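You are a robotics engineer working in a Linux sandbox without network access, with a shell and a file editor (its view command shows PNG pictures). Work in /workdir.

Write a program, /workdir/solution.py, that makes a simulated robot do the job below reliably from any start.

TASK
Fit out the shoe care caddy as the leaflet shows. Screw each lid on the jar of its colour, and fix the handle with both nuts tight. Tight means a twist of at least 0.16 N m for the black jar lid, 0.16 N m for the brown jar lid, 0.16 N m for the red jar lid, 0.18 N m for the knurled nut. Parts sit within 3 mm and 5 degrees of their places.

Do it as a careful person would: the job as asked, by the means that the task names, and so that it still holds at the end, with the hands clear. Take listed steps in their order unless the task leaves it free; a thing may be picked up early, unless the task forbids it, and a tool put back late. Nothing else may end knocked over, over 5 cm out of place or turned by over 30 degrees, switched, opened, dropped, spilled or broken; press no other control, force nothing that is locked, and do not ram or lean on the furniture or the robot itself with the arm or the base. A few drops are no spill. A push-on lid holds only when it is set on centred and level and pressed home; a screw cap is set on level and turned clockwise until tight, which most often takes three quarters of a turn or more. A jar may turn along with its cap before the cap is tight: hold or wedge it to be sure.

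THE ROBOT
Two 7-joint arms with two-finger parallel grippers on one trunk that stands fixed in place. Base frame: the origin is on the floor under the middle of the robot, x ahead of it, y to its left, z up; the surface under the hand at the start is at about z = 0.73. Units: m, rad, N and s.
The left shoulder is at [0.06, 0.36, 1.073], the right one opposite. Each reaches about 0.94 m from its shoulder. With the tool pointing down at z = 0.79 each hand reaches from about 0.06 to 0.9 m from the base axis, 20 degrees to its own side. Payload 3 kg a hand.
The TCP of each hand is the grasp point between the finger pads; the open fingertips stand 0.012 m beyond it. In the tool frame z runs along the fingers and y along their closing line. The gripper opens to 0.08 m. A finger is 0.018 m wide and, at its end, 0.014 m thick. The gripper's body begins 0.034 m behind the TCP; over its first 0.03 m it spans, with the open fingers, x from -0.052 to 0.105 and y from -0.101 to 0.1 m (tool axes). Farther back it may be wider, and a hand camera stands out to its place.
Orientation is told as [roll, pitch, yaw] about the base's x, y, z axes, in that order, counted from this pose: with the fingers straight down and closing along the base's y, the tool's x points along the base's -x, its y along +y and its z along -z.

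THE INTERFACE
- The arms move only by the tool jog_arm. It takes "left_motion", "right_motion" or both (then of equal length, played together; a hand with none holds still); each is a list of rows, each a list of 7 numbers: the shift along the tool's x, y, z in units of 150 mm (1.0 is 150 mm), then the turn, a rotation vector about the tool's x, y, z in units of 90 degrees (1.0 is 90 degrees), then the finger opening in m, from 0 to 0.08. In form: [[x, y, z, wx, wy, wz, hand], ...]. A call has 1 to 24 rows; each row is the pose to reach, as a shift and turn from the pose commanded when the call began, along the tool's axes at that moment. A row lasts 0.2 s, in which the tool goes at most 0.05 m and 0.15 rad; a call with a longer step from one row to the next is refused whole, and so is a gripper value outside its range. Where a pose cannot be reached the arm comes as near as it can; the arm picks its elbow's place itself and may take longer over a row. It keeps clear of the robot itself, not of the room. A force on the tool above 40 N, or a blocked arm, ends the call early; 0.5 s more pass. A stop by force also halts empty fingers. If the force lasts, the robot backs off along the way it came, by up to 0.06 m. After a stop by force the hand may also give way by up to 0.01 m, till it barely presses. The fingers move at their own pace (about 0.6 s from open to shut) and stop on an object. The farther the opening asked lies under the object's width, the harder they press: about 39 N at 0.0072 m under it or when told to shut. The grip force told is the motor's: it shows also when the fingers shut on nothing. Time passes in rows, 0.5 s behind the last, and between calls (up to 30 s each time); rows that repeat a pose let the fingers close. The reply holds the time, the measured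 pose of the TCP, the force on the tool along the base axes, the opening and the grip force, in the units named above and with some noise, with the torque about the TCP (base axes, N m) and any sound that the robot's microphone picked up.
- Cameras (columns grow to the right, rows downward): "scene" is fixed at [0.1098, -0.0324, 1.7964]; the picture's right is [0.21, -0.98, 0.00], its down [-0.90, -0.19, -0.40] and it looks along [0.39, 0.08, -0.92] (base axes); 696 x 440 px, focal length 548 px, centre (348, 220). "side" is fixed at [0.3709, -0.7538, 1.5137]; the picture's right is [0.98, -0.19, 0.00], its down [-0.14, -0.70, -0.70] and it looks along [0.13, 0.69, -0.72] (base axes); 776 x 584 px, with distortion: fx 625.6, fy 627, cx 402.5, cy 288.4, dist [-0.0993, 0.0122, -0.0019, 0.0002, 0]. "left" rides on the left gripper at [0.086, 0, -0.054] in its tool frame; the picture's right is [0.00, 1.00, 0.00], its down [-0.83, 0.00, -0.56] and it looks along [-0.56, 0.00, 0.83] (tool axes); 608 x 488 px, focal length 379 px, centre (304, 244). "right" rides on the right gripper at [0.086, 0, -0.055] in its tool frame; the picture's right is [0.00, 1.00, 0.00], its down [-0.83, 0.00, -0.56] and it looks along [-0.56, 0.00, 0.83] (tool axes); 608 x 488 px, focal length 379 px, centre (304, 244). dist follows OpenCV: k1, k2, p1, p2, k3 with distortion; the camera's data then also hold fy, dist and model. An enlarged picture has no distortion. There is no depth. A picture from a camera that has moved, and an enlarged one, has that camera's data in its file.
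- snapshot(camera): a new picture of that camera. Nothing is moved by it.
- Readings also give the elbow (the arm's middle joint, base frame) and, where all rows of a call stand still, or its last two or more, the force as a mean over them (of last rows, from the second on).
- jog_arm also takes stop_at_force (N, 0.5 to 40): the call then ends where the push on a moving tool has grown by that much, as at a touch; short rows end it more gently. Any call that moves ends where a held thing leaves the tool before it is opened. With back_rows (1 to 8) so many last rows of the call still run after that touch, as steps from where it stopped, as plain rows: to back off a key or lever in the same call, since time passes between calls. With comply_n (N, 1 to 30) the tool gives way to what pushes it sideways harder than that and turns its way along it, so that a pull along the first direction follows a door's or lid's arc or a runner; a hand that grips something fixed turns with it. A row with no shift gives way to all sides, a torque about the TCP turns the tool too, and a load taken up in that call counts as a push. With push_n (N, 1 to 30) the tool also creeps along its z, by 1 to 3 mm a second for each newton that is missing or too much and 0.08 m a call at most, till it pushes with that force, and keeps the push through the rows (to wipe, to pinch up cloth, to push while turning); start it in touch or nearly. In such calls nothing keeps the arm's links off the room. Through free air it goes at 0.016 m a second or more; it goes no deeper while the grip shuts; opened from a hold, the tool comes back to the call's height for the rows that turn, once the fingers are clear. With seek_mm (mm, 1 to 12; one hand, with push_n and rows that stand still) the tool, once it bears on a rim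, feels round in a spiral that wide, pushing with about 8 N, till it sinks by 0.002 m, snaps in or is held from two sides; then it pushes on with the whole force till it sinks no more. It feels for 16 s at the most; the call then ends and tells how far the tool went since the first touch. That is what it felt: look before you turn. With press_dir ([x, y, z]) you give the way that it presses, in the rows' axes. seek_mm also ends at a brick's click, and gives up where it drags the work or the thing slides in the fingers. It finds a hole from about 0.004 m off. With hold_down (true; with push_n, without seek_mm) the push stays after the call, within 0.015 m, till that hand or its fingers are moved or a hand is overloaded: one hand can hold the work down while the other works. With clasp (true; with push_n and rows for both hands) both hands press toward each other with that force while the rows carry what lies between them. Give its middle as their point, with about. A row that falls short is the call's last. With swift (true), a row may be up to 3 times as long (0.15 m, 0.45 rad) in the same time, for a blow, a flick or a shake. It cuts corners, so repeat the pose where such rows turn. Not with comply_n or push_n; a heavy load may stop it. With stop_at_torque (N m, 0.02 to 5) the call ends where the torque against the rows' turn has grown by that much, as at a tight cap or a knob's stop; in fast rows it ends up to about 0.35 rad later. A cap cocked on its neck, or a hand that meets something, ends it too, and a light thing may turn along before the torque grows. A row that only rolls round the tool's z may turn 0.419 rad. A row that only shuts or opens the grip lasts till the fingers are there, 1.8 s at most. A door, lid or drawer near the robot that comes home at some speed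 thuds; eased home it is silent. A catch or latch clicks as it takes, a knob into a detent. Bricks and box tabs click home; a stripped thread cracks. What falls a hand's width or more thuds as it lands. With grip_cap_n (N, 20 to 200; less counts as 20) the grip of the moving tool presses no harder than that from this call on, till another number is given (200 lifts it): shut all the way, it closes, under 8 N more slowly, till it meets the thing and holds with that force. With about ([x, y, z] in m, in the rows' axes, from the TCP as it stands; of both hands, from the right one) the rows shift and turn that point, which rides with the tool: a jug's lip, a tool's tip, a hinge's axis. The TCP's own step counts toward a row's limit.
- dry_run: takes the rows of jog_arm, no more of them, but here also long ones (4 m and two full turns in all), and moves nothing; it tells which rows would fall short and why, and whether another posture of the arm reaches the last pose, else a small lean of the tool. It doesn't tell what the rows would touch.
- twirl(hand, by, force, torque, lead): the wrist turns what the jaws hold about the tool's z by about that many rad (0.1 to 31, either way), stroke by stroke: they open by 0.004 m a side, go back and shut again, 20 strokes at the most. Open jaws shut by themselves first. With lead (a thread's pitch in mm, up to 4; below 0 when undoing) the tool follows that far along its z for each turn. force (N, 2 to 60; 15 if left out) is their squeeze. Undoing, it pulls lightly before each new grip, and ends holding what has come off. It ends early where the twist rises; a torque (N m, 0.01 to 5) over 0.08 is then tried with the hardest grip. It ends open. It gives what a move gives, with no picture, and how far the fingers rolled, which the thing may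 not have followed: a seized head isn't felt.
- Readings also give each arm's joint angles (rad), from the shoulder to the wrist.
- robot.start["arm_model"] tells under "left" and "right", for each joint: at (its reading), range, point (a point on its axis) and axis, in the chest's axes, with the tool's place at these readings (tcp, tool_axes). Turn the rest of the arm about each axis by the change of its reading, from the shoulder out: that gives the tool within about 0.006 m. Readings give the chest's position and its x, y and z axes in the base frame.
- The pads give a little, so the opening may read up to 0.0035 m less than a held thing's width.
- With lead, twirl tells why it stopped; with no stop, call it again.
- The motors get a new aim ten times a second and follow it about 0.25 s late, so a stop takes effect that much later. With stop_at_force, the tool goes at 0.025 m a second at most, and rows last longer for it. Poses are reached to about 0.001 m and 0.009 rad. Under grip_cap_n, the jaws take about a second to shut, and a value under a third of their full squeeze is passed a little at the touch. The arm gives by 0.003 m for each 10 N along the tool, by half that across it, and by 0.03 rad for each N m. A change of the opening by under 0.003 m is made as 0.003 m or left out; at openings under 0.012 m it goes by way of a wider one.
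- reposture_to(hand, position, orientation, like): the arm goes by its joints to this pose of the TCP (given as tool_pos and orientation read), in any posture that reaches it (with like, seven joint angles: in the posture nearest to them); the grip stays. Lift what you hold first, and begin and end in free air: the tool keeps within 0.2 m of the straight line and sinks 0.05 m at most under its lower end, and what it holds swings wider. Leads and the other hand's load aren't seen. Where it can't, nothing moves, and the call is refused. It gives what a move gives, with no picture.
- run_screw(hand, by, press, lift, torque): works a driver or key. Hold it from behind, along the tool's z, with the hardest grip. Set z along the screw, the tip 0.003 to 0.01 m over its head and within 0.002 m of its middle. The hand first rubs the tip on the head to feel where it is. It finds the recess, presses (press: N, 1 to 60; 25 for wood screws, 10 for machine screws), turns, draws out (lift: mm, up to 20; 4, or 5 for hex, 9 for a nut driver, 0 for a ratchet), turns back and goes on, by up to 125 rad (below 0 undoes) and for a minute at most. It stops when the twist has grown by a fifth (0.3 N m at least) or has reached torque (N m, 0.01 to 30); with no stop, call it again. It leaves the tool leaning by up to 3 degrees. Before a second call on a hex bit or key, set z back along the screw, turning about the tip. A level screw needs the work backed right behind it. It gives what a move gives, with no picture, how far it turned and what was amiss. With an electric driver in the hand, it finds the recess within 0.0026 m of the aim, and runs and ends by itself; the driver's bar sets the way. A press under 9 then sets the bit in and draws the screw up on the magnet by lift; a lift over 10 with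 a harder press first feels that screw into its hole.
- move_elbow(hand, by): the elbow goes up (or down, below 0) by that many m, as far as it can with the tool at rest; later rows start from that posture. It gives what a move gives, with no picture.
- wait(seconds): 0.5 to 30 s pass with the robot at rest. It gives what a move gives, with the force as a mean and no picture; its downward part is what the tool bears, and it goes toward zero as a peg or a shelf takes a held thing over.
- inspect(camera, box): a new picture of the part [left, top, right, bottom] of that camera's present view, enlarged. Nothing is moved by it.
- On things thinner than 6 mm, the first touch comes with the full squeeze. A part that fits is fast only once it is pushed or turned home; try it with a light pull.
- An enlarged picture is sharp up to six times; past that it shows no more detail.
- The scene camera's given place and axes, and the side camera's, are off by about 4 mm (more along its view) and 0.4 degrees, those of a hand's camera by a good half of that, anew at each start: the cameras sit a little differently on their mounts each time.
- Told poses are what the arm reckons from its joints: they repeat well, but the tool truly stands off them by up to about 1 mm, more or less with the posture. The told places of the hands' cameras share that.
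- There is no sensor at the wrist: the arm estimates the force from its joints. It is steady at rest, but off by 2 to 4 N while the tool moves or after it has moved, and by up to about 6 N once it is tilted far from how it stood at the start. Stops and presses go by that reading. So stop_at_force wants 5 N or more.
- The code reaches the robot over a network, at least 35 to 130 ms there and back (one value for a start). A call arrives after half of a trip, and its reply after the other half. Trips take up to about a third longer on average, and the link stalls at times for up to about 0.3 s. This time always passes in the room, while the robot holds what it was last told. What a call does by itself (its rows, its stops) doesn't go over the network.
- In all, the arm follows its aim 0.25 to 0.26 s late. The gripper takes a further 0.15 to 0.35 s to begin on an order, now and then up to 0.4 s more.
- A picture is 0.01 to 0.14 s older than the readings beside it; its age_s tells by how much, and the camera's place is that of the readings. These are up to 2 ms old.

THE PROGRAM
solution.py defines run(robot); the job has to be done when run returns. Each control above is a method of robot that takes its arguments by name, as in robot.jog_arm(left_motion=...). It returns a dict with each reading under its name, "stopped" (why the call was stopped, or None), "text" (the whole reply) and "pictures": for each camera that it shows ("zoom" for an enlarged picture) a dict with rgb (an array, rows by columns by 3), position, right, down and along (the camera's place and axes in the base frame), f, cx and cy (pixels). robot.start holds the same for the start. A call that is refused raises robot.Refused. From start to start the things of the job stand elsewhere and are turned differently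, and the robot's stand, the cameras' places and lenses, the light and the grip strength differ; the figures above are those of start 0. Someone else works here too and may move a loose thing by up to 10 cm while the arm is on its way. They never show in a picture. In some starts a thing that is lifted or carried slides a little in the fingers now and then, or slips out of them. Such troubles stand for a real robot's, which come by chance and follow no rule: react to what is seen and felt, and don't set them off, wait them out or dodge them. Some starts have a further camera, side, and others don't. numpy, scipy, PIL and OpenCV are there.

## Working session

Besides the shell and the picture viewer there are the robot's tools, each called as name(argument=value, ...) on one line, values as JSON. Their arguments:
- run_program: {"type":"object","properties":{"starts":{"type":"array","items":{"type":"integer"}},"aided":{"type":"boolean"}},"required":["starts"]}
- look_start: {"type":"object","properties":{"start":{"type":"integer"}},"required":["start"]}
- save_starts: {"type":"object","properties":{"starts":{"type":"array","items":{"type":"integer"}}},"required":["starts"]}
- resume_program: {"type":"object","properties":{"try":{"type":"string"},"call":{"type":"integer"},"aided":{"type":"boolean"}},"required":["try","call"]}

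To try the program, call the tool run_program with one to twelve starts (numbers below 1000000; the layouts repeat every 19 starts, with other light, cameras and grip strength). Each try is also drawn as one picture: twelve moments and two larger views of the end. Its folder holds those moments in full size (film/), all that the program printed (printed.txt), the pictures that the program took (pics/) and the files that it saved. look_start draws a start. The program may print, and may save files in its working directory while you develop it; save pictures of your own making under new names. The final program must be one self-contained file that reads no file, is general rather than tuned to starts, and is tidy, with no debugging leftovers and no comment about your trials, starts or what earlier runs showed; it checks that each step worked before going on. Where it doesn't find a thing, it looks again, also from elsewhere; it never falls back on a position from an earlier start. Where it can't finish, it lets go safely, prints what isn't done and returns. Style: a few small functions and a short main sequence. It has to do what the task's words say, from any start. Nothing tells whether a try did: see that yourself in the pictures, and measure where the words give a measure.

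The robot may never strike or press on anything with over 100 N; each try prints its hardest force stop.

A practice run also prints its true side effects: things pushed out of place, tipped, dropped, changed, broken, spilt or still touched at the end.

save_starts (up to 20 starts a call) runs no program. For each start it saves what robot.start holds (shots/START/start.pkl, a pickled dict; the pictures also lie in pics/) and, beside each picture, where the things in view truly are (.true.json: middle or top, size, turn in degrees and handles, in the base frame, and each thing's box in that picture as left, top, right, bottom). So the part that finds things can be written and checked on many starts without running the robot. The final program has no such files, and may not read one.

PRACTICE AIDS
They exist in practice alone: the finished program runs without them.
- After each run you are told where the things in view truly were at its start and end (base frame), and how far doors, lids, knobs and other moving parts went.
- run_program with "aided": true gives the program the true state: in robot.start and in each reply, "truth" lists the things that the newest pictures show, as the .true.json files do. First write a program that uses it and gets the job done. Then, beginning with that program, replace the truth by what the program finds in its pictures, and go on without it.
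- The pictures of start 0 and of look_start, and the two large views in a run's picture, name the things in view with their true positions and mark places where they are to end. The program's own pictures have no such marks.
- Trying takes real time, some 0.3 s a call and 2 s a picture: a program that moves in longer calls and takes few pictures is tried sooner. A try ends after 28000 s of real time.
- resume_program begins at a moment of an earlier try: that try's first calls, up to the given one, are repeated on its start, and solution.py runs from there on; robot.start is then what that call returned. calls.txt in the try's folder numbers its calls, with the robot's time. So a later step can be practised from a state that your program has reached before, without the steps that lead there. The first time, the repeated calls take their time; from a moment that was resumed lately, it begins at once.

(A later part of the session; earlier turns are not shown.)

```bash
cd /workdir; cat src/g_plan.py
```

```text
# ---------------------------------------------------------------- planning

Way = collections.namedtuple("Way", "cost hand hold take put")
NO_WAY = Way(np.inf, None, None, None, None)


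def ranked(bench, poses, opening, obstacles):
    """The tool poses at which the hand points downwards and is clear, with a cost for leaning and for being near things."""
    clear = [T for T in poses if T[2, 2] < -0.55 and clearance(T, opening, obstacles, 0.001) > 0.0003]
    return sorted(((0.006 / max(clearance(moved(T, UP * 0.008), opening, obstacles, 0.008), 0.0003) + 3 * (1 + T[2, 2])
                    + 2 * (clearance(T, opening, [(ROOM, bench.board)], 0.001) < 0), T) for T in clear), key=first)


def effort(hand, T):
    """The posture for a tool pose and what it costs; more on the other hand's side and where the hand has failed before."""
    q, cost = hand.posture(T)
    cost += np.interp(T[1, 3], [0.1, 0.15, 0.24], [0, 0.15, 1.5], right=np.inf) if hand.side == "right" else np.interp(T[1, 3], [-0.3, -0.1], [0.6, 0], left=np.inf)
    return q, cost + sum(np.abs(S - T)[:3, :3].max() < 0.4 and np.abs(S - T)[:3, 3].max() < 0.02 for S in hand.shunned)


def easiest(hand, options, opening, obstacles, like=None):
    """Of ranked poses, the one that suits this hand best and that it can come to from above and from behind.

    With `like`, a tool pose, one is preferred from which the wrist has little to turn."""
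    best, roll = (np.inf, None), None if like is None else hand.posture(like)[0][6]
    for cost, T in options:
        if cost < best[0]:
            q, awkward = effort(hand, T)
            cost += awkward + (0 if roll is None else 0.15 * abs(q[6] - roll))
            ways = [back(T, 0.03), back(T, 0.06), moved(T, UP * 0.03), moved(T, UP * 0.08), back(T, 0.12)]
            if (cost < best[0] and all(clearance(way, opening, obstacles, 0.001) > 0 for way in ways)
                    and all(np.isfinite(hand.posture(way)[1]) for way in (ways[-1], at_least(ways[-1], ALOFT), moved(T, UP * 0.12)))):
                best = cost, T
    return best


def landings(bench, part, goals, hold):
    """Ranked tool poses that put a part so held on one of the goals; better ones leave it in view, and a lid room to turn."""
    def hidden(T):
        M = inv(bench.caddy) @ T
        return CADDY.hides(place(M @ inv(hold.T), part.shape.top), place(M, MOUNT[:3, 3])).mean()

    def cramped(T):
        turned_on = (about(T[:3, 3], UP * angle) @ T for angle in (-0.5, -0.2, 0.2, 0.5) if part.shape is LID)
        return sum(clearance(other, 0.066, bench.round_lid(part), 0.004) < 0.003 for other in turned_on)

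    options = ranked(bench, [goal @ S @ hold.T for goal in goals for S in part.turns], hold.width + 0.006, bench.obstacles(part, part.on))
    return sorted(((cost + 3 * hidden(T) + 2 * cramped(T), T) for cost, T in options), key=first)


def grips(bench, part, start, hold):
    """Ranked tool poses that give this hold on a part lying at `start`."""
    return ranked(bench, [start @ S @ hold.T for S in part.turns], hold.gape, bench.obstacles(part))


def plan(bench, part, start, goals, holds):
    """The cheapest way to take a part that lies at `start` to one of the goals."""
    best = NO_WAY
    for hold in sorted(holds, key=first):
        takes = grips(bench, part, start, hold) if hold.cost + 1.5 < best.cost and hold.T[2, 2] < -0.55 else []
        puts = landings(bench, part, goals, hold) if takes and hold.cost + takes[0][0] + 0.75 < best.cost else []
        for hand in bench.hands:
            put_cost, put = easiest(hand, puts, hold.width + 0.006, bench.obstacles(part, part.on))
            take_cost, take = easiest(hand, takes if put is not None else [], hold.gape, bench.obstacles(part), put)
            best = min(best, Way(hold.cost + take_cost + put_cost, hand, hold, take, put), key=first)
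    return best


def endings(bench, part, hand):
    """The ways in which a hand that had got the part could put it on its spot, cheapest first."""
    ways = (Way(hold.cost + cost, hand, hold, None, put) for hold in part.holds for cost, put in
            [easiest(hand, landings(bench, part, [bench.over(part)], hold), hold.width + 0.006, bench.obstacles(part, part.on))])
    return sorted((way for way in ways if way.put is not None), key=first)[:5]


def meetings(bench, giver, other, point):
    """Poses of the giving hand that show a point of its load over the board's front, with both hands pointing inwards.

    `other`, the taking hand's pose, and the point are in the giver's tool frame."""
    apart = unit(UP - other[:3, 2])
    for yaw, roll in itertools.product((0, -0.6, 0.6), np.arange(12) * np.pi / 6):
        R = turn(UP * yaw) @ turn([np.sign(giver.points[0, 1]) * np.pi / 2, 0, 0]) @ turn(UP * roll) @ raised(apart)
        if max(R[2, 2], R[2] @ other[:3, 2]) < 0.1:
            yield 2 + R[2, 2] + R[2] @ other[:3, 2] + abs(yaw) / 2, pose(place(bench.board, [-0.11, 0, 0.25]) - R @ point, R)


def handover(bench, part, giver, held, width, ways):
    """The best of the other hand's `ways` on from the giver's fingers, and the pose at which the giver is to offer the part."""
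    best, fixed = (NO_WAY, None), bench.obstacles(part) + [(ROOM, bench.board)]
    pairs = [(way, held @ S @ way.hold.T) for way in ways for S in part.turns[::1 + len(part.turns) // 20]]
    pairs = [(way.cost + 0.01 / room + other[2, 2], way, other) for way, other in pairs if other[2, 2] < 0.6
             for room in [clearance(other, way.hold.gape, body(np.eye(4), width + 0.007))] if room > 0.003]
    for cost, way, other in sorted(pairs, key=first)[:8]:
        if all(clearance(back(other, away), way.hold.gape, body(back(np.eye(4), gone), width + 0.007)) > 0.002
               for away, gone in ((0.02, 0), (0.05, 0), (0, 0.02), (0, 0.05))):
            for lean, T in meetings(bench, giver, other, place(held, part.shape.middle)):
                total = cost + lean + sum(hand.posture(back(S, away))[1] for hand, S in ((giver, T), (way.hand, T @ other)) for away in (0, 0.12)) / 2
                if total < best[0].cost and min(clearance(T, width, fixed), clearance(T @ other, 0.08, fixed)) > 0.01:
                    best = way._replace(cost=total, take=T @ other), T
    return best


def picks(bench, part):
    """The ways in which a hand can pick the part up at all, cheapest first."""
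    options = [(hold, takes) for hold in part.spare for takes in [grips(bench, part, part.T, hold)] if takes]
    options = sorted(options, key=lambda option: option[0].cost + option[1][0][0])[:150]
    ways = (Way(hold.cost + cost, hand, hold, take, None) for hold, takes in options for hand in bench.hands
            for cost, take in [easiest(hand, takes, hold.gape, bench.obstacles(part))])
    return sorted((way for way in ways if way.take is not None), key=first)


def plan_handover(bench, part, options):
    """The best of these picks from which the other hand can take the part on to its spot."""
    best = NO_WAY
    for giver, taker in (bench.hands, bench.hands[::-1]):
        ways = endings(bench, part, taker)
        for pick in [pick for pick in options if pick.hand is giver and ways][:40]:
            if pick.cost + ways[0].cost + 3.5 < best.cost:
                onward = handover(bench, part, giver, inv(pick.hold.T), pick.hold.width, ways)[0]
                best = min(best, pick._replace(cost=pick.cost + onward.cost), key=first)
    return best


def cells(points):
    return np.clip((points[:, :2] + [0.2, 0.8]) / 0.004, 0, 399).astype(np.int32)


def relief(bench, part):
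    """A map of how high things stand, widened for safety."""
    heights = np.full((400, 400), bench.board[2, 3] + 0.03, np.float32)
    for shape, T in bench.obstacles(part)[2:]:
        for corners in (place(T, solid.corners) for solid in shape.solids):
            patch = cv2.fillConvexPoly(np.zeros_like(heights), cv2.convexHull(cells(corners)[:, ::-1].copy()), corners[:, 2].max())
            heights = np.maximum(heights, patch)
    return cv2.dilate(heights, np.ones((7, 7)))


def arch(bench, hand, part, goal):
    """Tool poses that take the held part to above a tool pose: low, so round tall things rather than over them."""
    heights, direct = relief(bench, part), hand.arc(goal)
    points = np.vstack([place(hand.held, part.shape.cloud), fingers(round(hand.opening * 1000)).cloud, PALM.cloud])
    bulge, paths = np.minimum(2.5 * np.sin(np.linspace(0, np.pi, len(direct))), 1), []
    for aside in (0, -0.03, -0.06, -0.09, -0.12, -0.15, 0.05, 0.1):
        path = [moved(T, aside * share * bench.board[:3, 0]) for T, share in zip(direct, bulge)]
        need = [T[2, 3] + 0.014 + np.max(heights[tuple(cells(cloud).T)] - cloud[:, 2]) for T in path for cloud in [place(T, points)]]
        need[0], need[-1] = max(need[0], hand.T[2, 3]), max(need[-1], goal[2, 3])
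        need = [min(max(need[:k + 2]), max(need[max(k - 1, 0):])) for k in range(len(path))]
        path = [moved(T, UP * (height - T[2, 3])) for T, height in zip(path, need)]
        if aside == 0 or all(hand.posture(T)[1] < 1.5 and clearance(T, 0.08, [(ROOM, bench.board)]) > 0 for T in path[3:-3:3]):
            paths.append((max(need) + np.mean(need) + 0.15 * abs(aside), path))
    return min(paths, key=first)[1]


def free_spots(bench, part, R=np.eye(3)):
    """Poses on the front of the board at which the part, turned by R, has room."""
    for y, x in itertools.product((0, 0.055, -0.055, 0.17, -0.17, 0.25, 0.33), (-0.125, -0.188)):
        T = bench.board @ pose([x, y, 0]) @ resting(part.shape, R)
        if spacing(part.shape, T, bench.obstacles(part)[2:]) > 0.008:
            yield T


def flat_spots(bench, part):
    """Free poses at which the part rests on the side that is lowest now, those first at which it lies along the board."""
    axis = np.argmax(np.abs(part.T[2, :3]))
    turns = [turn(UP * yaw) @ raised(np.eye(3)[axis] * np.sign(part.T[2, axis])) for yaw in np.arange(4) * np.pi / 2]
    return (T for R in sorted(turns, key=lambda R: np.ptp(part.shape.cloud @ R[0])) for T in free_spots(bench, part, R))


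def roomier(bench, part):
    """The level shift, of those that are free for the part, that gives most room to take it from above."""
    obstacles = bench.obstacles(part)
    poses = [(T, hold.gape) for hold in part.spare for S in part.turns[:4] for T in [part.T @ S @ hold.T] if T[2, 2] < -0.85]

    def room(shift):
        outwards = np.linalg.norm(bench.on_board(part, moved(part.T, shift)) + [0.06, 0])
        return np.mean([max(clearance(moved(T, shift + UP * 0.005), gape, obstacles, 0.004), 0) for T, gape in poses[::3]] + [0]) - 0.001 * outwards

    shifts = (bench.board[:3, :3] @ [x, y, 0] / 1000 for x in (0, -7, 7, -15, 15, -30, 30, -60, 60) for y in (0, -12, 12, -30, 30, -60, 60) if x or y)
    free = [shift for shift in shifts if all(spacing(part.shape, moved(part.T, share * shift + UP * 0.003), obstacles) > -0.001 for share in (0.3, 0.6, 1))]
    return max(free, key=room, default=None)


def route(bench, part):
    """A way for the part and what follows the take.

    That is to "insert" it, to "stand" it where it can be taken better, to "pass" it to the other hand, or to "lay" it in a free place."""
    way = plan(bench, part, part.T, [bench.over(part)], part.holds)
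    if way.hand:
        return way, "insert"
    if part.shape not in (LONG, SHORT, DAUBER):
        spots = (T for T in free_spots(bench, part) if plan(bench, part, T, [bench.over(part)], part.holds).hand)
        way = plan(bench, part, part.T, list(itertools.islice(spots, 3)), part.holds + part.spare)
    if way.hand:
        return way, "stand"
    options = picks(bench, part)
    way = plan_handover(bench, part, options)
    return (way, "pass") if way.hand else ((options + [NO_WAY])[0], "lay")
```

```bash
cd /workdir; cat src/h_bench.py
```

```text
# ---------------------------------------------------------------- the bench

class Bench:
    """The two hands and what they know of the things on the table."""

    def __init__(self, robot):
        self.robot, self.parts = robot, kit()
        self.hands = self.right, self.left = Hand(robot, "right"), Hand(robot, "left")
        self.board = self.caddy = None
        self.shoved, self.offering = False, []

    def things(self, *but):
        return [(CADDY, self.caddy)] + [(part.shape, part.T) for part in self.parts if part not in but and part.T is not None] + self.offering

    def obstacles(self, *but):
        return [(BOARD, self.board), (TABLE, self.board), (RACKS, self.board), *self.things(*but)]

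    def round_lid(self, lid):
        """What stands high enough to be in the way of fingers that turn a lid."""
        return [thing for thing in self.things(lid, lid.on) if thing[0] not in (LONG, SHORT)]

    def goal(self, part):
        """Where the part is to go: on the part that takes it, if there is one."""
        return part.on.T @ inv(part.on.spot) @ part.spot if part.on else self.caddy @ part.spot

    def over(self, part):
        """Where the part is let go."""
        return moved(self.goal(part), UP * part.drop)

    def use(self, hand):
        """Park the other hand, out of this one's way, unless it holds something."""
        for other in self.hands:
            if other is not hand and other.held is None and np.linalg.norm(other.T[:3, 3] - PARKED[other.side][:3, 3]) > 0.02:
                other.travel(PARKED[other.side], 0.08)
        return hand

    def find_caddy(self):
        hand = self.use(self.right)
        for y in (0, -0.15, 0.1):
            hand.travel(vantage(np.array([0.52, y, TOP]), 0.48, 0, 0.25), 0.08)
            views = [hand.look()]
            guesses = Sweep(views, [0.25, -0.4, TOP], [0.9, 0.4, TOP]).search(CADDY, np.arange(-0.6, 0.61, 0.03), 1)
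            share, T = max((fit(CADDY, T, views, 0.005, (0.01, 0.01, 0.001, 0.002, 0.002, 0.05))[::-1] for T in guesses[:4]), key=first)
            if share > 0.65:
                return T
        raise Trouble("the caddy is not to be seen")

    def calibrate(self, hand):
        """From views of the caddy all round, find how the camera sits on the hand and what colour it gives the board."""
        views = self.use(hand).look_round(place(self.caddy, [-0.01, 0, 0.02]), 0.3, self.board)
        spread = (0.01, 0.01, 0.004, 0.002, 0.002, 0.03)
        for reach in (0.004, 0.002, 0.007):
            for view in views:
                view.T = view.told
            T, share = fit(CADDY, fit(CADDY, self.caddy, views, reach, spread)[0], views, 0.003, spread, mount=(0.002, 0.004))
            if share > 0.7:
                self.board = self.caddy = T
                wood = place(T, np.mgrid[-0.2:0.1:0.02, -0.38:0.38:0.02, 0:1].reshape(3, -1).T)
                hand.wood = np.median(np.vstack([view.tints(wood[view.shows(wood, self.things())]) for view in views]), 0)
                hand.correction = inv(views[0].told) @ views[0].T
                for view in views:
                    view.wood = hand.wood
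                return views
        raise Trouble(f"the {hand.side} camera does not agree with itself about the caddy")

    def on_board(self, part, T):
        """Where the middle of the part at this pose is, as x and y in the board's frame."""
        return place(inv(self.board) @ T, part.shape.middle)[:2]

    def look_at(self, x, y, distance, hand=None):
        """Views of a place given in the board's frame, by the hand on that side unless one is named."""
        target = place(self.board, [np.clip(x, -0.2, 0.06), np.clip(y, -0.4, 0.34), 0])
        return self.use(hand or (self.left if target[1] > 0.02 else self.right)).look_round(target, distance, self.board)

    def sweep(self, views, x=0.0, y=0.0, reach=0.6):
        return Sweep(views, self.board[:3, 3] + [max(x - reach, -0.3), max(y - reach, -0.65), -0.011],
                     self.board[:3, 3] + [min(x + reach, 0.36), min(y + reach, 0.58), 0])

    def survey(self):
        """Find the caddy, then the parts, large ones first."""
        self.board = self.caddy = self.find_caddy()
        for hand, y in zip(self.hands, (-0.28, 0.28)):
            hand.surveyed = self.calibrate(hand) + self.look_at(-0.07, y, 0.41, hand)
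        sweep = self.sweep(self.right.surveyed + self.left.surveyed)
        for part in sorted(self.parts, key=lambda part: -part.shape.radius):
            score, T = locate(part, sweep, self.things(part))
            part.T, part.sure = T if score > 0.4 else None, score > 0.62 and tilt(T) < 0.4

    def spot(self, part, views, guess, reach, *but):
        """The best score and pose for a part, however it may lie, within reach of a guess; `but` are parts of unknown place."""
        others, (x, y) = self.things(part, *but), self.on_board(part, guess)
        apart = self.things(part, part.on, *but)
        found = [judge(part, T, views, apart) for T in (guess, self.goal(part))] + [locate(part, self.sweep(views, x, y, reach), others)]
        maps = [news(view, others) for view in views]
        for novelty, T in itertools.islice(distinct(part, hunt(part.shape, views, maps, place(self.board, [x, y, 0]), reach)), 12):
            score, T = judge(part, T, views, apart if part.shape is LID else others)
            found.append((score + 0.5 * max(novelty - 0.2, 0) * bool(score), T))
        found = [(score - 0.1 * (spacing(part.shape, T, self.obstacles(part)) > 0.006), T) for score, T in found
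                 if score > 0.3 and spacing(part.shape, T, self.obstacles()[:2]) > -0.004]
        if not found:
            return 0.0, guess
        score, T = max(found, key=first)
        best = climb(part, turn_over(part, judge(part, T, views, apart), views, apart), views, apart)
        return max(score, best[0]) if views[0].former else best[0], best[1]

    def strayed(self, part, views):
        """The other loose parts that the views should show where they were, but do not."""
        return [other for other in self.parts if other is not part and other.T is not None and not other.inside
                and len(nearest(views, other.T[:3, 3], self.things())) > 2 and judge(other, other.T, views, self.things(other, part))[0] < 0.5]

    def leads(self, part):
        """Poses at which a part may be, each with the score that a closer look has to give it."""
        last = self.caddy if part.T is None else part.T
        if part.T is not None:
            yield last, 0.68
        again = (self.use(hand).look_again() for hand in self.hands[::-1 if last[1, 3] > 0.02 else 1])
        anew = (self.look_at(x, y, 0.4) for x in (-0.12, 0.15) for y in (0.3, 0, -0.3))
        for views in itertools.chain(again, anew):
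            self.track(views, part)
            score, T = self.spot(part, views, last, 1.0, *self.strayed(part, views))
            if score > 0.45:
                yield T, np.clip(1.2 - score, 0.48, 0.64)

    def search(self, part):
        """Find a part anew, and those next to it that it may have pushed."""
        for guess, enough in self.leads(part):
            views = self.look_at(*self.on_board(part, guess), 0.27)
            self.track(views, part)
            strayed = self.strayed(part, views)
            score, T = self.spot(part, views, guess, part.shape.radius + 0.06, *strayed)
            if score > enough:
                part.T, part.sure = T, True
                part.inside = part.shape not in (LID, NUT) and self.within(part, 0.009, 12)
                for other in strayed:
                    if np.linalg.norm((other.T - T)[:3, 3]) < 0.15:
                        score, found = self.spot(other, views, other.T, other.shape.radius + 0.05)
                        other.T, other.sure = found if score > 0.5 else other.T, score > 0.68
                return
        raise Trouble(f"the {part.name} is not to be seen")

    def confirm(self, part, guess, views):
        """Measure a part near a guess, whose height and tilt stand unless the views plainly tell otherwise."""
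        others = self.things(part, part.on) if part.shape is LID else self.things(part)
        guess = levelled(guess, part.shape.middle) if tilt(guess) < 0.05 else guess
        T, share = refit(part.shape, guess, views, (0.003, 0.003, 0.0002, 0.002, 0.002, 0.1), (0.005, 0.005, 0.004, 0.05, 0.05, 0.1), others)
        part.sure = share > part.proof
        part.T = T if part.sure else guess
        part.inside = part.inside and part.sure and self.within(part, 0.009, 12)
        if not part.sure:
            part.proof = max(part.proof - 0.06, 0.42)
            raise Trouble(f"the {part.name} is not where it should be")

    def shift_caddy(self, T):
        for part in self.parts:
            if part.inside:
                part.T = T @ inv(self.caddy) @ part.T
        self.caddy = T

    def track(self, views, *but, reaches=(0.002, 0.006, 0.015)):
        """Measure the caddy anew, as it may have been shoved, and move along what is in it; tells whether it was seen."""
        for reach in reaches:
            T, share = fit(CADDY, self.caddy, views, reach, (reach, reach, 0.0005, 0.002, 0.002, 5 * reach), self.things(*but)[1:])
            if share > 0.6:
                self.shift_caddy(T)
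                return True
        return False

    def review(self):
        """Measure the caddy and the loose parts in it from all round."""
        views = self.look_at(0, 0, 0.3)
        if not self.track(views):
            self.shift_caddy(self.find_caddy())
            self.track(views)
        self.shoved = False
        for part in self.parts:
            if part.inside and part.shape in (LID, SPONGE, BRUSH):
                with contextlib.suppress(Trouble):
                    self.confirm(part, part.T, views)

    def miss(self, part):
        """The shift and the turn that would take the part's middle to its place in the caddy."""
        goal = self.caddy @ part.spot
        swings = [turn_of((goal @ S)[:3, :3] @ part.T[:3, :3].T) for S in part.turns]
        swing = min(swings, key=np.linalg.norm) if len(swings) < 5 else unit(np.cross(part.T[:3, 2], UP)) * tilt(part.T)
        return place(goal, part.shape.middle) - place(part.T, part.shape.middle), swing

    def within(self, part, distance, degrees):
        shift, swing = self.miss(part)
        return np.linalg.norm(shift * [1, 1, part.shape is not LID]) < distance and np.linalg.norm(swing) < np.radians(degrees)
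```

```bash
cd /workdir; cat src/i_steps.py
```

```text
# ---------------------------------------------------------------- handling

def in_hand(bench, hand, part, views):
    """Measure the held part in the tool frame: it is about as it was, unless it fits plainly better slid between the pads."""
    if hand.opening < 0.002:
        hand.held = None
        raise Trouble(f"the {part.name} has slipped out of the fingers")
    views = [view.on_tool([(CADDY, bench.caddy), *bench.offering]) for view in views]
    shape = SQUEEZED if part.shape is SPONGE and hand.width > 0.05 else part.shape
    hand.held = refit(shape, hand.held, views, (0.001, 0.0005, 0.0005, 0.004, 0.006, 0.004), (0.01, 0.001, 0.01, 0.02, 0.15, 0.02),
                      hinge=inv(hand.held)[:3, 3])[0]
    part.T = hand.T @ hand.held


def take(bench, part, way):
    """Come up to the part, looking at it on the way, and grip it."""
    hand, hold = bench.use(way.hand), way.hold
    hand.shunned.append(way.take)
    hand.travel(back(way.take, 0.12), hold.gape)
    views = [hand.look()]
    hand.jog(back(way.take, 0.06), rest=1)
    bench.confirm(part, way.take @ inv(hold.T), views + [hand.look()])
    grip = part.T @ hold.T
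    if np.linalg.norm(grip[:3, 3] - way.take[:3, 3]) > 0.003 and clearance(grip, hold.gape, bench.obstacles(part)) < 0:
        raise Trouble(f"the {part.name} needs another hold")
    part.sure = part.inside = False
    hand.jog([back(grip, 0.04), grip], stop_at_force=8, rest=1)
    if np.linalg.norm(grip[:3, 3] - hand.T[:3, 3]) > 0.003:
        raise Trouble(f"the fingers met something on their way to the {part.name}")
    hand.jog(hand.T, 0.0, rest=2)
    if not 0.5 * hold.width < hand.opening < hold.width + 0.003:
        raise Trouble(f"the fingers did not close on the {part.name}")
    hand.held, hand.width = inv(hand.T) @ part.T, hold.width
    hand.shunned.pop()
    in_hand(bench, hand, part, [hand.look()])
    return hand


def carry(bench, hand, part, goal):
    """Bring the held part over whatever is in the way and down to a tool pose; gives two views taken on the way down."""
    views = []
    for leg in (arch(bench, hand, part, goal), goal):
        stopped = hand.jog(leg, step=0.025, rest=2)
        part.T = hand.T @ hand.held
        if stopped or hand.opening < 0.002:
            raise Trouble(f"the {part.name} did not get there: {stopped}")
        views.append(hand.look())
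    in_hand(bench, hand, part, views[-1:])
    return views


def lower(hand, path, feel=False):
    """Go down a path, as far as a touch allows, and feel for the way on if asked to; tells whether it got near the end."""
    tare = hand.force
    hand.jog(path, step=0.005, stop_at_force=10, rest=1)
    if feel and hand.opening > 0.002 and hand.T[2, 3] > path[-1][2, 3] + 0.007:
        hand.jog(hand.T, rest=1, push_n=10, seek_mm=3, press_dir=(-hand.T[2, :3]).tolist())
        hand.jog(hand.bearing(tare, 0), exact=True)
    return hand.T[2, 3] < path[-1][2, 3] + 0.007


def withdraw(bench, hand, part):
    """Draw the hand off and see where the part has come to rest."""
    views, start, guess = [], hand.T, part.T
    for away in (0.05, 0.12):
        hand.jog(back(start, away), rest=2)
        views.append(hand.look())
    bench.shoved = part.inside and not bench.track(views)
    bench.confirm(part, guess, views)


def let_go(hand, part):
    part.T, hand.held = hand.T @ hand.held, None
    hand.release(hand.width + 0.007)


def way_in(part):
    """The last stretch to a part's spot, as poses in the spot's frame.

    The long divider comes down askew between the studs; a short one is laid against the long one before it meets the front wall."""
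    if part.shape is LONG:
        steps = [(0, 38, 0.25), (0, 38, 0)]
    elif part.shape is SHORT:
        steps = [(-2.5, 52, 0), (-2.5, 40, 0), (1.3, 39, 0), (1.3, 27, 0)]
    else:
        steps = [(0, 1000 * part.drop + height, 0) for height in ((25, 12) if part.shape in (LID, NUT) else (46, 38))]
    return [pose([x / 1000, 0, z / 1000], turn(UP * yaw)) for x, z, yaw in [*steps, (steps[-1][0], 1000 * part.drop, 0)]]


def insert(bench, hand, part, put):
    """Carry the held part to the caddy, lower it onto its spot and let go."""
    facing = min(part.turns, key=lambda S: np.linalg.norm((bench.goal(part) @ S - put @ hand.held)[:3, :3]))
    steps = way_in(part)
    hand.shunned.append(put)
    views = carry(bench, hand, part, bench.goal(part) @ steps[0] @ facing @ inv(hand.held))
    for _ in range(3):
        for view in views:
            view.screens.append((part.shape, view.told @ inv(MOUNT) @ hand.held))
        bench.shoved = not bench.track(views, part)
        if bench.shoved:
            raise Trouble("the caddy is not where it was")
        path = [bench.goal(part) @ step @ facing @ inv(hand.held) for step in steps]
        ends = (moved(path[-1], UP * lift) for lift in np.arange(5) * 0.001)
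        path[-1] = next((T for T in ends if clearance(moved(T, UP * 0.001), hand.opening + 0.004, bench.obstacles(part, part.on)) > 0), None)
        if path[-1] is None:
            raise Trouble(f"the {part.name} sits badly in the fingers")
        hand.jog(path[0])
        hand.settle(path[1])
        if lower(hand, path[2:], feel=part.drop < 0):
            hand.shunned.pop()
            let_go(hand, part)
            part.T = part.T @ inv(facing)
            part.T[2, 3] = part.T[2, 3] if part.shape in (LID, NUT) else bench.goal(part)[2, 3]
            return
        part.T = hand.T @ hand.held
        hand.jog(moved(hand.T, UP * (path[0][2, 3] - hand.T[2, 3])), rest=2)
        views = [hand.look()]
        in_hand(bench, hand, part, views)
    raise Trouble(f"the {part.name} does not go in")


def set_down(bench, hand, part, spots):
    """Put the held part on the first of these places that the hand can get to."""
    for spot in spots:
        options = landings(bench, part, [moved(spot, UP * 0.002)], Hold(0, inv(hand.held), hand.width, hand.width))
        put = easiest(hand, options, hand.width + 0.006, bench.obstacles(part), hand.T)[1]
        if put is not None:
            spot = put @ hand.held
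            carry(bench, hand, part, moved(put, UP * 0.04))
            lower(hand, [moved(spot @ inv(hand.held), -UP * 0.004)])
            let_go(hand, part)
            return withdraw(bench, hand, part)
    raise Trouble(f"there is no room to set the {part.name} down")


def pass_on(bench, giver, part):
    """Hand the held part over to the other hand; gives that hand's way."""
    taker = next(hand for hand in bench.hands if hand is not giver)
    planned = giver.held
    way, offer = handover(bench, part, giver, planned, giver.width, endings(bench, part, taker))
    if offer is None:
        raise Trouble(f"the {part.name} cannot be handed over")
    carry(bench, giver, part, offer)
    bench.offering = body(giver.T, giver.opening)
    take(bench, part, way._replace(take=part.T @ inv(offer @ planned) @ way.take))
    giver.held, bench.offering = None, []
    giver.release(giver.width + 0.007)
    giver.jog(back(giver.T, 0.12))
    bench.use(taker)
    return way


def slide(bench, part, motion):
    """Press on top of the part with the fingertips and slide it by this motion."""
    middle, obstacles, opening = place(part.T, part.shape.middle), bench.obstacles(part), 0.02 if part.shape is SPONGE else 0.0
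    columns = ((pose(middle + UP * height, downward(yaw)) for height in np.arange(TIP, 0.1, 0.0005)) for yaw in np.arange(12) * np.pi / 6)
    poses = [next(T for T in column if clearance(T, opening, [(part.shape, part.T)]) > 0.001) for column in columns]
    options = ranked(bench, [T for T in poses if clearance(motion @ T, opening, obstacles) > 0], opening, obstacles)
    (_, touch), hand = min(((easiest(hand, options, opening, obstacles), hand) for hand in bench.hands), key=lambda pair: pair[0][0])
    if touch is None:
        raise Trouble(f"no hand can get at the {part.name}")
    bench.use(hand).travel(moved(touch, UP * 0.06), opening)
    hand.jog(moved(touch, UP * 0.005), stop_at_force=8, rest=2)
    tare = hand.force
    hand.jog(moved(hand.T, -UP * 0.007), step=0.002, rest=1)
    for _ in range(2):
        hand.jog(hand.bearing(tare, 6), exact=True, rest=1)
    goal = motion @ hand.T
    hand.jog(goal, step=0.005, stop_at_force=15, rest=1) or hand.settle(goal, 0.0005)
    hand.jog(moved(hand.T, UP * 0.01), exact=True)
    hand.jog(moved(hand.T, UP * 0.01), 0.06)
    part.T = motion @ part.T
    withdraw(bench, hand, part)


def nudge(bench, part):
    """Slide a part that is nearly in its place the rest of the way."""
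    shift, swing = bench.miss(part)
    slide(bench, part, pose(shift * [1, 1, 0]) @ about(place(part.T, part.shape.middle), UP * swing[2]))


def move(bench, part):
    """Take the part and put it on its spot, or first on a place from which that is possible."""
    way, step = route(bench, part)
    if not way.hand:
        shift, part.sure = roomier(bench, part), False
        if shift is None:
            raise Trouble(f"no hand can take the {part.name} as it lies")
        return slide(bench, part, pose(shift))
    seated = part.shape in (LID, NUT) and bench.within(part, 0.011, 8)
    hand = take(bench, part, way)
    if step == "stand":
        return set_down(bench, hand, part, [way.put @ inv(way.hold.T), *free_spots(bench, part)])
    if step == "lay":
        return set_down(bench, hand, part, flat_spots(bench, part))
    if step == "pass":
        way = pass_on(bench, hand, part)
    if seated:
        let_go(way.hand, part)
    else:
        insert(bench, way.hand, part, way.put)
    if part.shape in (LID, NUT):
        (screw_lid if part.shape is LID else screw_nut)(bench, way.hand, part)
    part.inside = True
    withdraw(bench, way.hand, part)


# ---------------------------------------------------------------- screwing

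PITCH = 0.004
WIDE = 0.063


def gaze(bench, hand, part):
    """Measure a part that is being screwed on, and the caddy; gives the part's height over its seat."""
    views = [hand.look()]
    bench.track(views, reaches=(0.002,))
    part.T, share = refit(part.shape, levelled(part.T, part.shape.middle), views, (0.002, 0.002, 0.0007, 0.004, 0.004, 0.001),
                          (0.004, 0.004, 0.005, 0.02, 0.02, 0.001), bench.things(part, part.on))
    if share < 0.35:
        raise Trouble(f"the {part.name} is not where it should be")
    if part.on:
        part.on.T[:2, 3] = part.T[:2, 3]
    return part.T[2, 3] - (bench.caddy @ part.spot)[2, 3]


def lid_hold(bench, point, yaw):
    """The tool pose that holds a lid standing on this point, with the fingertips clear of the dividers."""
    return pose([*point[:2], max(point[2] + 0.0075, bench.caddy[2, 3] + 0.0553) + TIP], downward(yaw))


def window(bench, hand, lid):
    """The yaws, in clockwise order, through which the open hand can turn round the seated lid."""
    def free(angle):
        T = lid_hold(bench, (bench.caddy @ lid.spot)[:3, 3], heading(hand.T) + angle)
        return (hand.range[6, 0] + 0.2 < hand.q[6] - hand.sign * angle < hand.range[6, 1] - 0.2
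                and clearance(T, WIDE, bench.round_lid(lid), 0.004) > 0.003)

    runs = [list(run) for clear, run in itertools.groupby(np.arange(2.2, -2.2, -0.03), free) if clear]
    runs = [run for run in runs if len(run) > 7 and run[0] > -0.25 and run[-1] < 0.25]
    if not runs:
        raise Trouble(f"the hand has no room to turn the {lid.name}")
    return heading(hand.T) + np.linspace(runs[0][0], runs[0][-1], 2 + int(len(runs[0]) * 0.22))[:20]


def stroke(bench, hand, lid, yaws, push):
    """Grip the lid, slide its jar to the middle, press and turn, then open and turn back; gives the turn that it counts for."""
    tare, seat = hand.force, (bench.caddy @ lid.spot)[:3, 3]
    grip, centred = (lid_hold(bench, [*point[:2], lid.T[2, 3]], yaws[0]) for point in (lid.T[:3, 3], seat))
    hand.jog([grip, grip, grip, centred, moved(centred, -UP * GIVE * push)], [WIDE, 0, 0, 0, 0], step=0.004, rest=1, exact=True)
    if abs(hand.opening - 0.055) > 0.003:
        raise Trouble(f"the fingers did not close on the {lid.name}")
    start = hand.bearing(tare, push)
    path = [moved(about(start[:3, 3], UP * angle) @ start, UP * PITCH * angle / (2 * np.pi)) for angle in yaws - yaws[0]]
    stopped = hand.jog(path, rest=1, exact=True, stop_at_torque=0.45)
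    turned_by = -turn_of(hand.T[:3, :3] @ start[:3, :3].T)[2]
    lid.T[:3, 3] = *seat[:2], max(lid.T[2, 3] - PITCH * turned_by / (2 * np.pi), seat[2])
    eased = pose([*seat[:2], hand.T[2, 3]], hand.T[:3, :3])
    way_back = [lid_hold(bench, lid.T[:3, 3], yaw) for yaw in (yaws[0] - turned_by / 2, yaws[0])]
    hand.jog([eased, eased, eased, eased, *way_back], [0, 0, WIDE, WIDE, WIDE, WIDE], rest=1, exact=True)
    return max(turned_by, 1.3 if stopped else 0.2)


def screw_lid(bench, hand, lid):
    """Turn the lid till it sinks no more. Near its seat, press so hard that only a tight lid takes the jar along."""
    hand.jog(lid_hold(bench, lid.T[:3, 3], heading(hand.T)), WIDE, rest=1)
    yaws = window(bench, hand, lid)
    hand.jog([lid_hold(bench, lid.T[:3, 3], yaw) for yaw in np.linspace(heading(hand.T), yaws[0], 3)], rest=1)
    level, idle = gaze(bench, hand, lid), 0.0
    while level > 0.0035 or idle < 2.5:
        if idle > 10 or level > 0.012:
            raise Trouble(f"the {lid.name} does not run down")
        due = idle + 1.25
        while idle < due:
            idle += stroke(bench, hand, lid, yaws, 20 if level <= 0.0035 or idle > 2.5 else 9)
        height = gaze(bench, hand, lid)
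        if height < level - 0.0005:
            level, idle = height, 0.0
    for _ in range(3):
        if not bench.within(lid, 0.001, 5):
            stroke(bench, hand, lid, yaws[:1], 0)
            gaze(bench, hand, lid)


def screw_nut(bench, hand, nut):
    """Run the nut down, centring the hand on it between the spells."""
    gaze(bench, hand, nut)
    for spell in range(12):
        hand.jog(pose(nut.T[:3, 3] + UP * nut.holds[0].T[2, 3], downward(heading(hand.T))), rest=1)
        held = inv(hand.T) @ nut.T
        stopped = hand.read(bench.robot.twirl(hand=hand.side, by=9.0 if spell else 5.0, force=15, torque=0.3, lead=1.0))["stopped"]
        hand.jaws, nut.T = hand.opening, hand.T @ held
        if gaze(bench, hand, nut) < 0.002 and stopped and "torque asked" in stopped:
            return
    raise Trouble("the nut does not get tight")


# ---------------------------------------------------------------- the job

def back_off(bench, part, home=None):
    """Draw the empty hands up, and have a hand that still holds the part set it down: where it came from, or where there is room."""
    bench.offering = []
    for hand in sorted(bench.hands, key=lambda hand: hand.held is not None):
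        hand.jog(hand.T, rest=3)
        if hand.held is not None and hand.opening > 0.002:
            homes = [home] if home is not None and tilt(home) < 0.05 else []
            stands = [] if part.shape in (LONG, SHORT, DAUBER) else free_spots(bench, part)
            with contextlib.suppress(Trouble, bench.robot.Refused):
                set_down(bench, bench.use(hand), part, itertools.chain(homes, stands, flat_spots(bench, part)))
        hand.held = None
        if hand.T[2, 3] < ALOFT - 0.03 or hand.T[2, 2] > -0.9:
            hand.jog(hand.T, min(max(hand.jaws, hand.opening + 0.008), 0.08), rest=2)
            hand.jog(back(hand.T, 0.06))


def fit_in(bench, part):
    """Get one part onto its spot, finding it anew after each mishap."""
    trims, troubles = 0, collections.Counter()
    for _ in range(20):
        home = part.T
        try:
            if bench.shoved:
                bench.review()
            elif not part.sure:
                bench.search(part)
            elif not part.inside:
                move(bench, part)
            elif trims < 3 and not bench.within(part, part.slack, 3.5):
                trims += 1
                (move if part.shape in (LID, NUT) else nudge)(bench, part)
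            else:
                shift, swing = bench.miss(part)
                print(f"{part.name}: {1000 * np.linalg.norm(shift):.1f} mm and {np.degrees(np.linalg.norm(swing)):.1f} degrees off its place")
                return
        except (Trouble, bench.robot.Refused) as trouble:
            print(trouble)
            back_off(bench, part, home)
            troubles[str(trouble)] += 1
            if troubles[str(trouble)] > (1 if "not to be seen" in str(trouble) else 4):
                break
    raise Trouble(f"the {part.name} could not be fitted")


def run(robot):
    bench = Bench(robot)
    try:
        bench.survey()
        for index, part in enumerate(bench.parts):
            if part.shape is HANDLE:
                bench.review()
                for earlier in bench.parts[:index]:
                    if not (earlier.inside and bench.within(earlier, 0.0022, 4)):
                        fit_in(bench, earlier)
            fit_in(bench, part)
    except (Trouble, robot.Refused) as trouble:
        print(f"Stopping: {trouble}. Not done: {', '.join(part.name for part in bench.parts if not part.inside)}.")
    bench.use(None)
```

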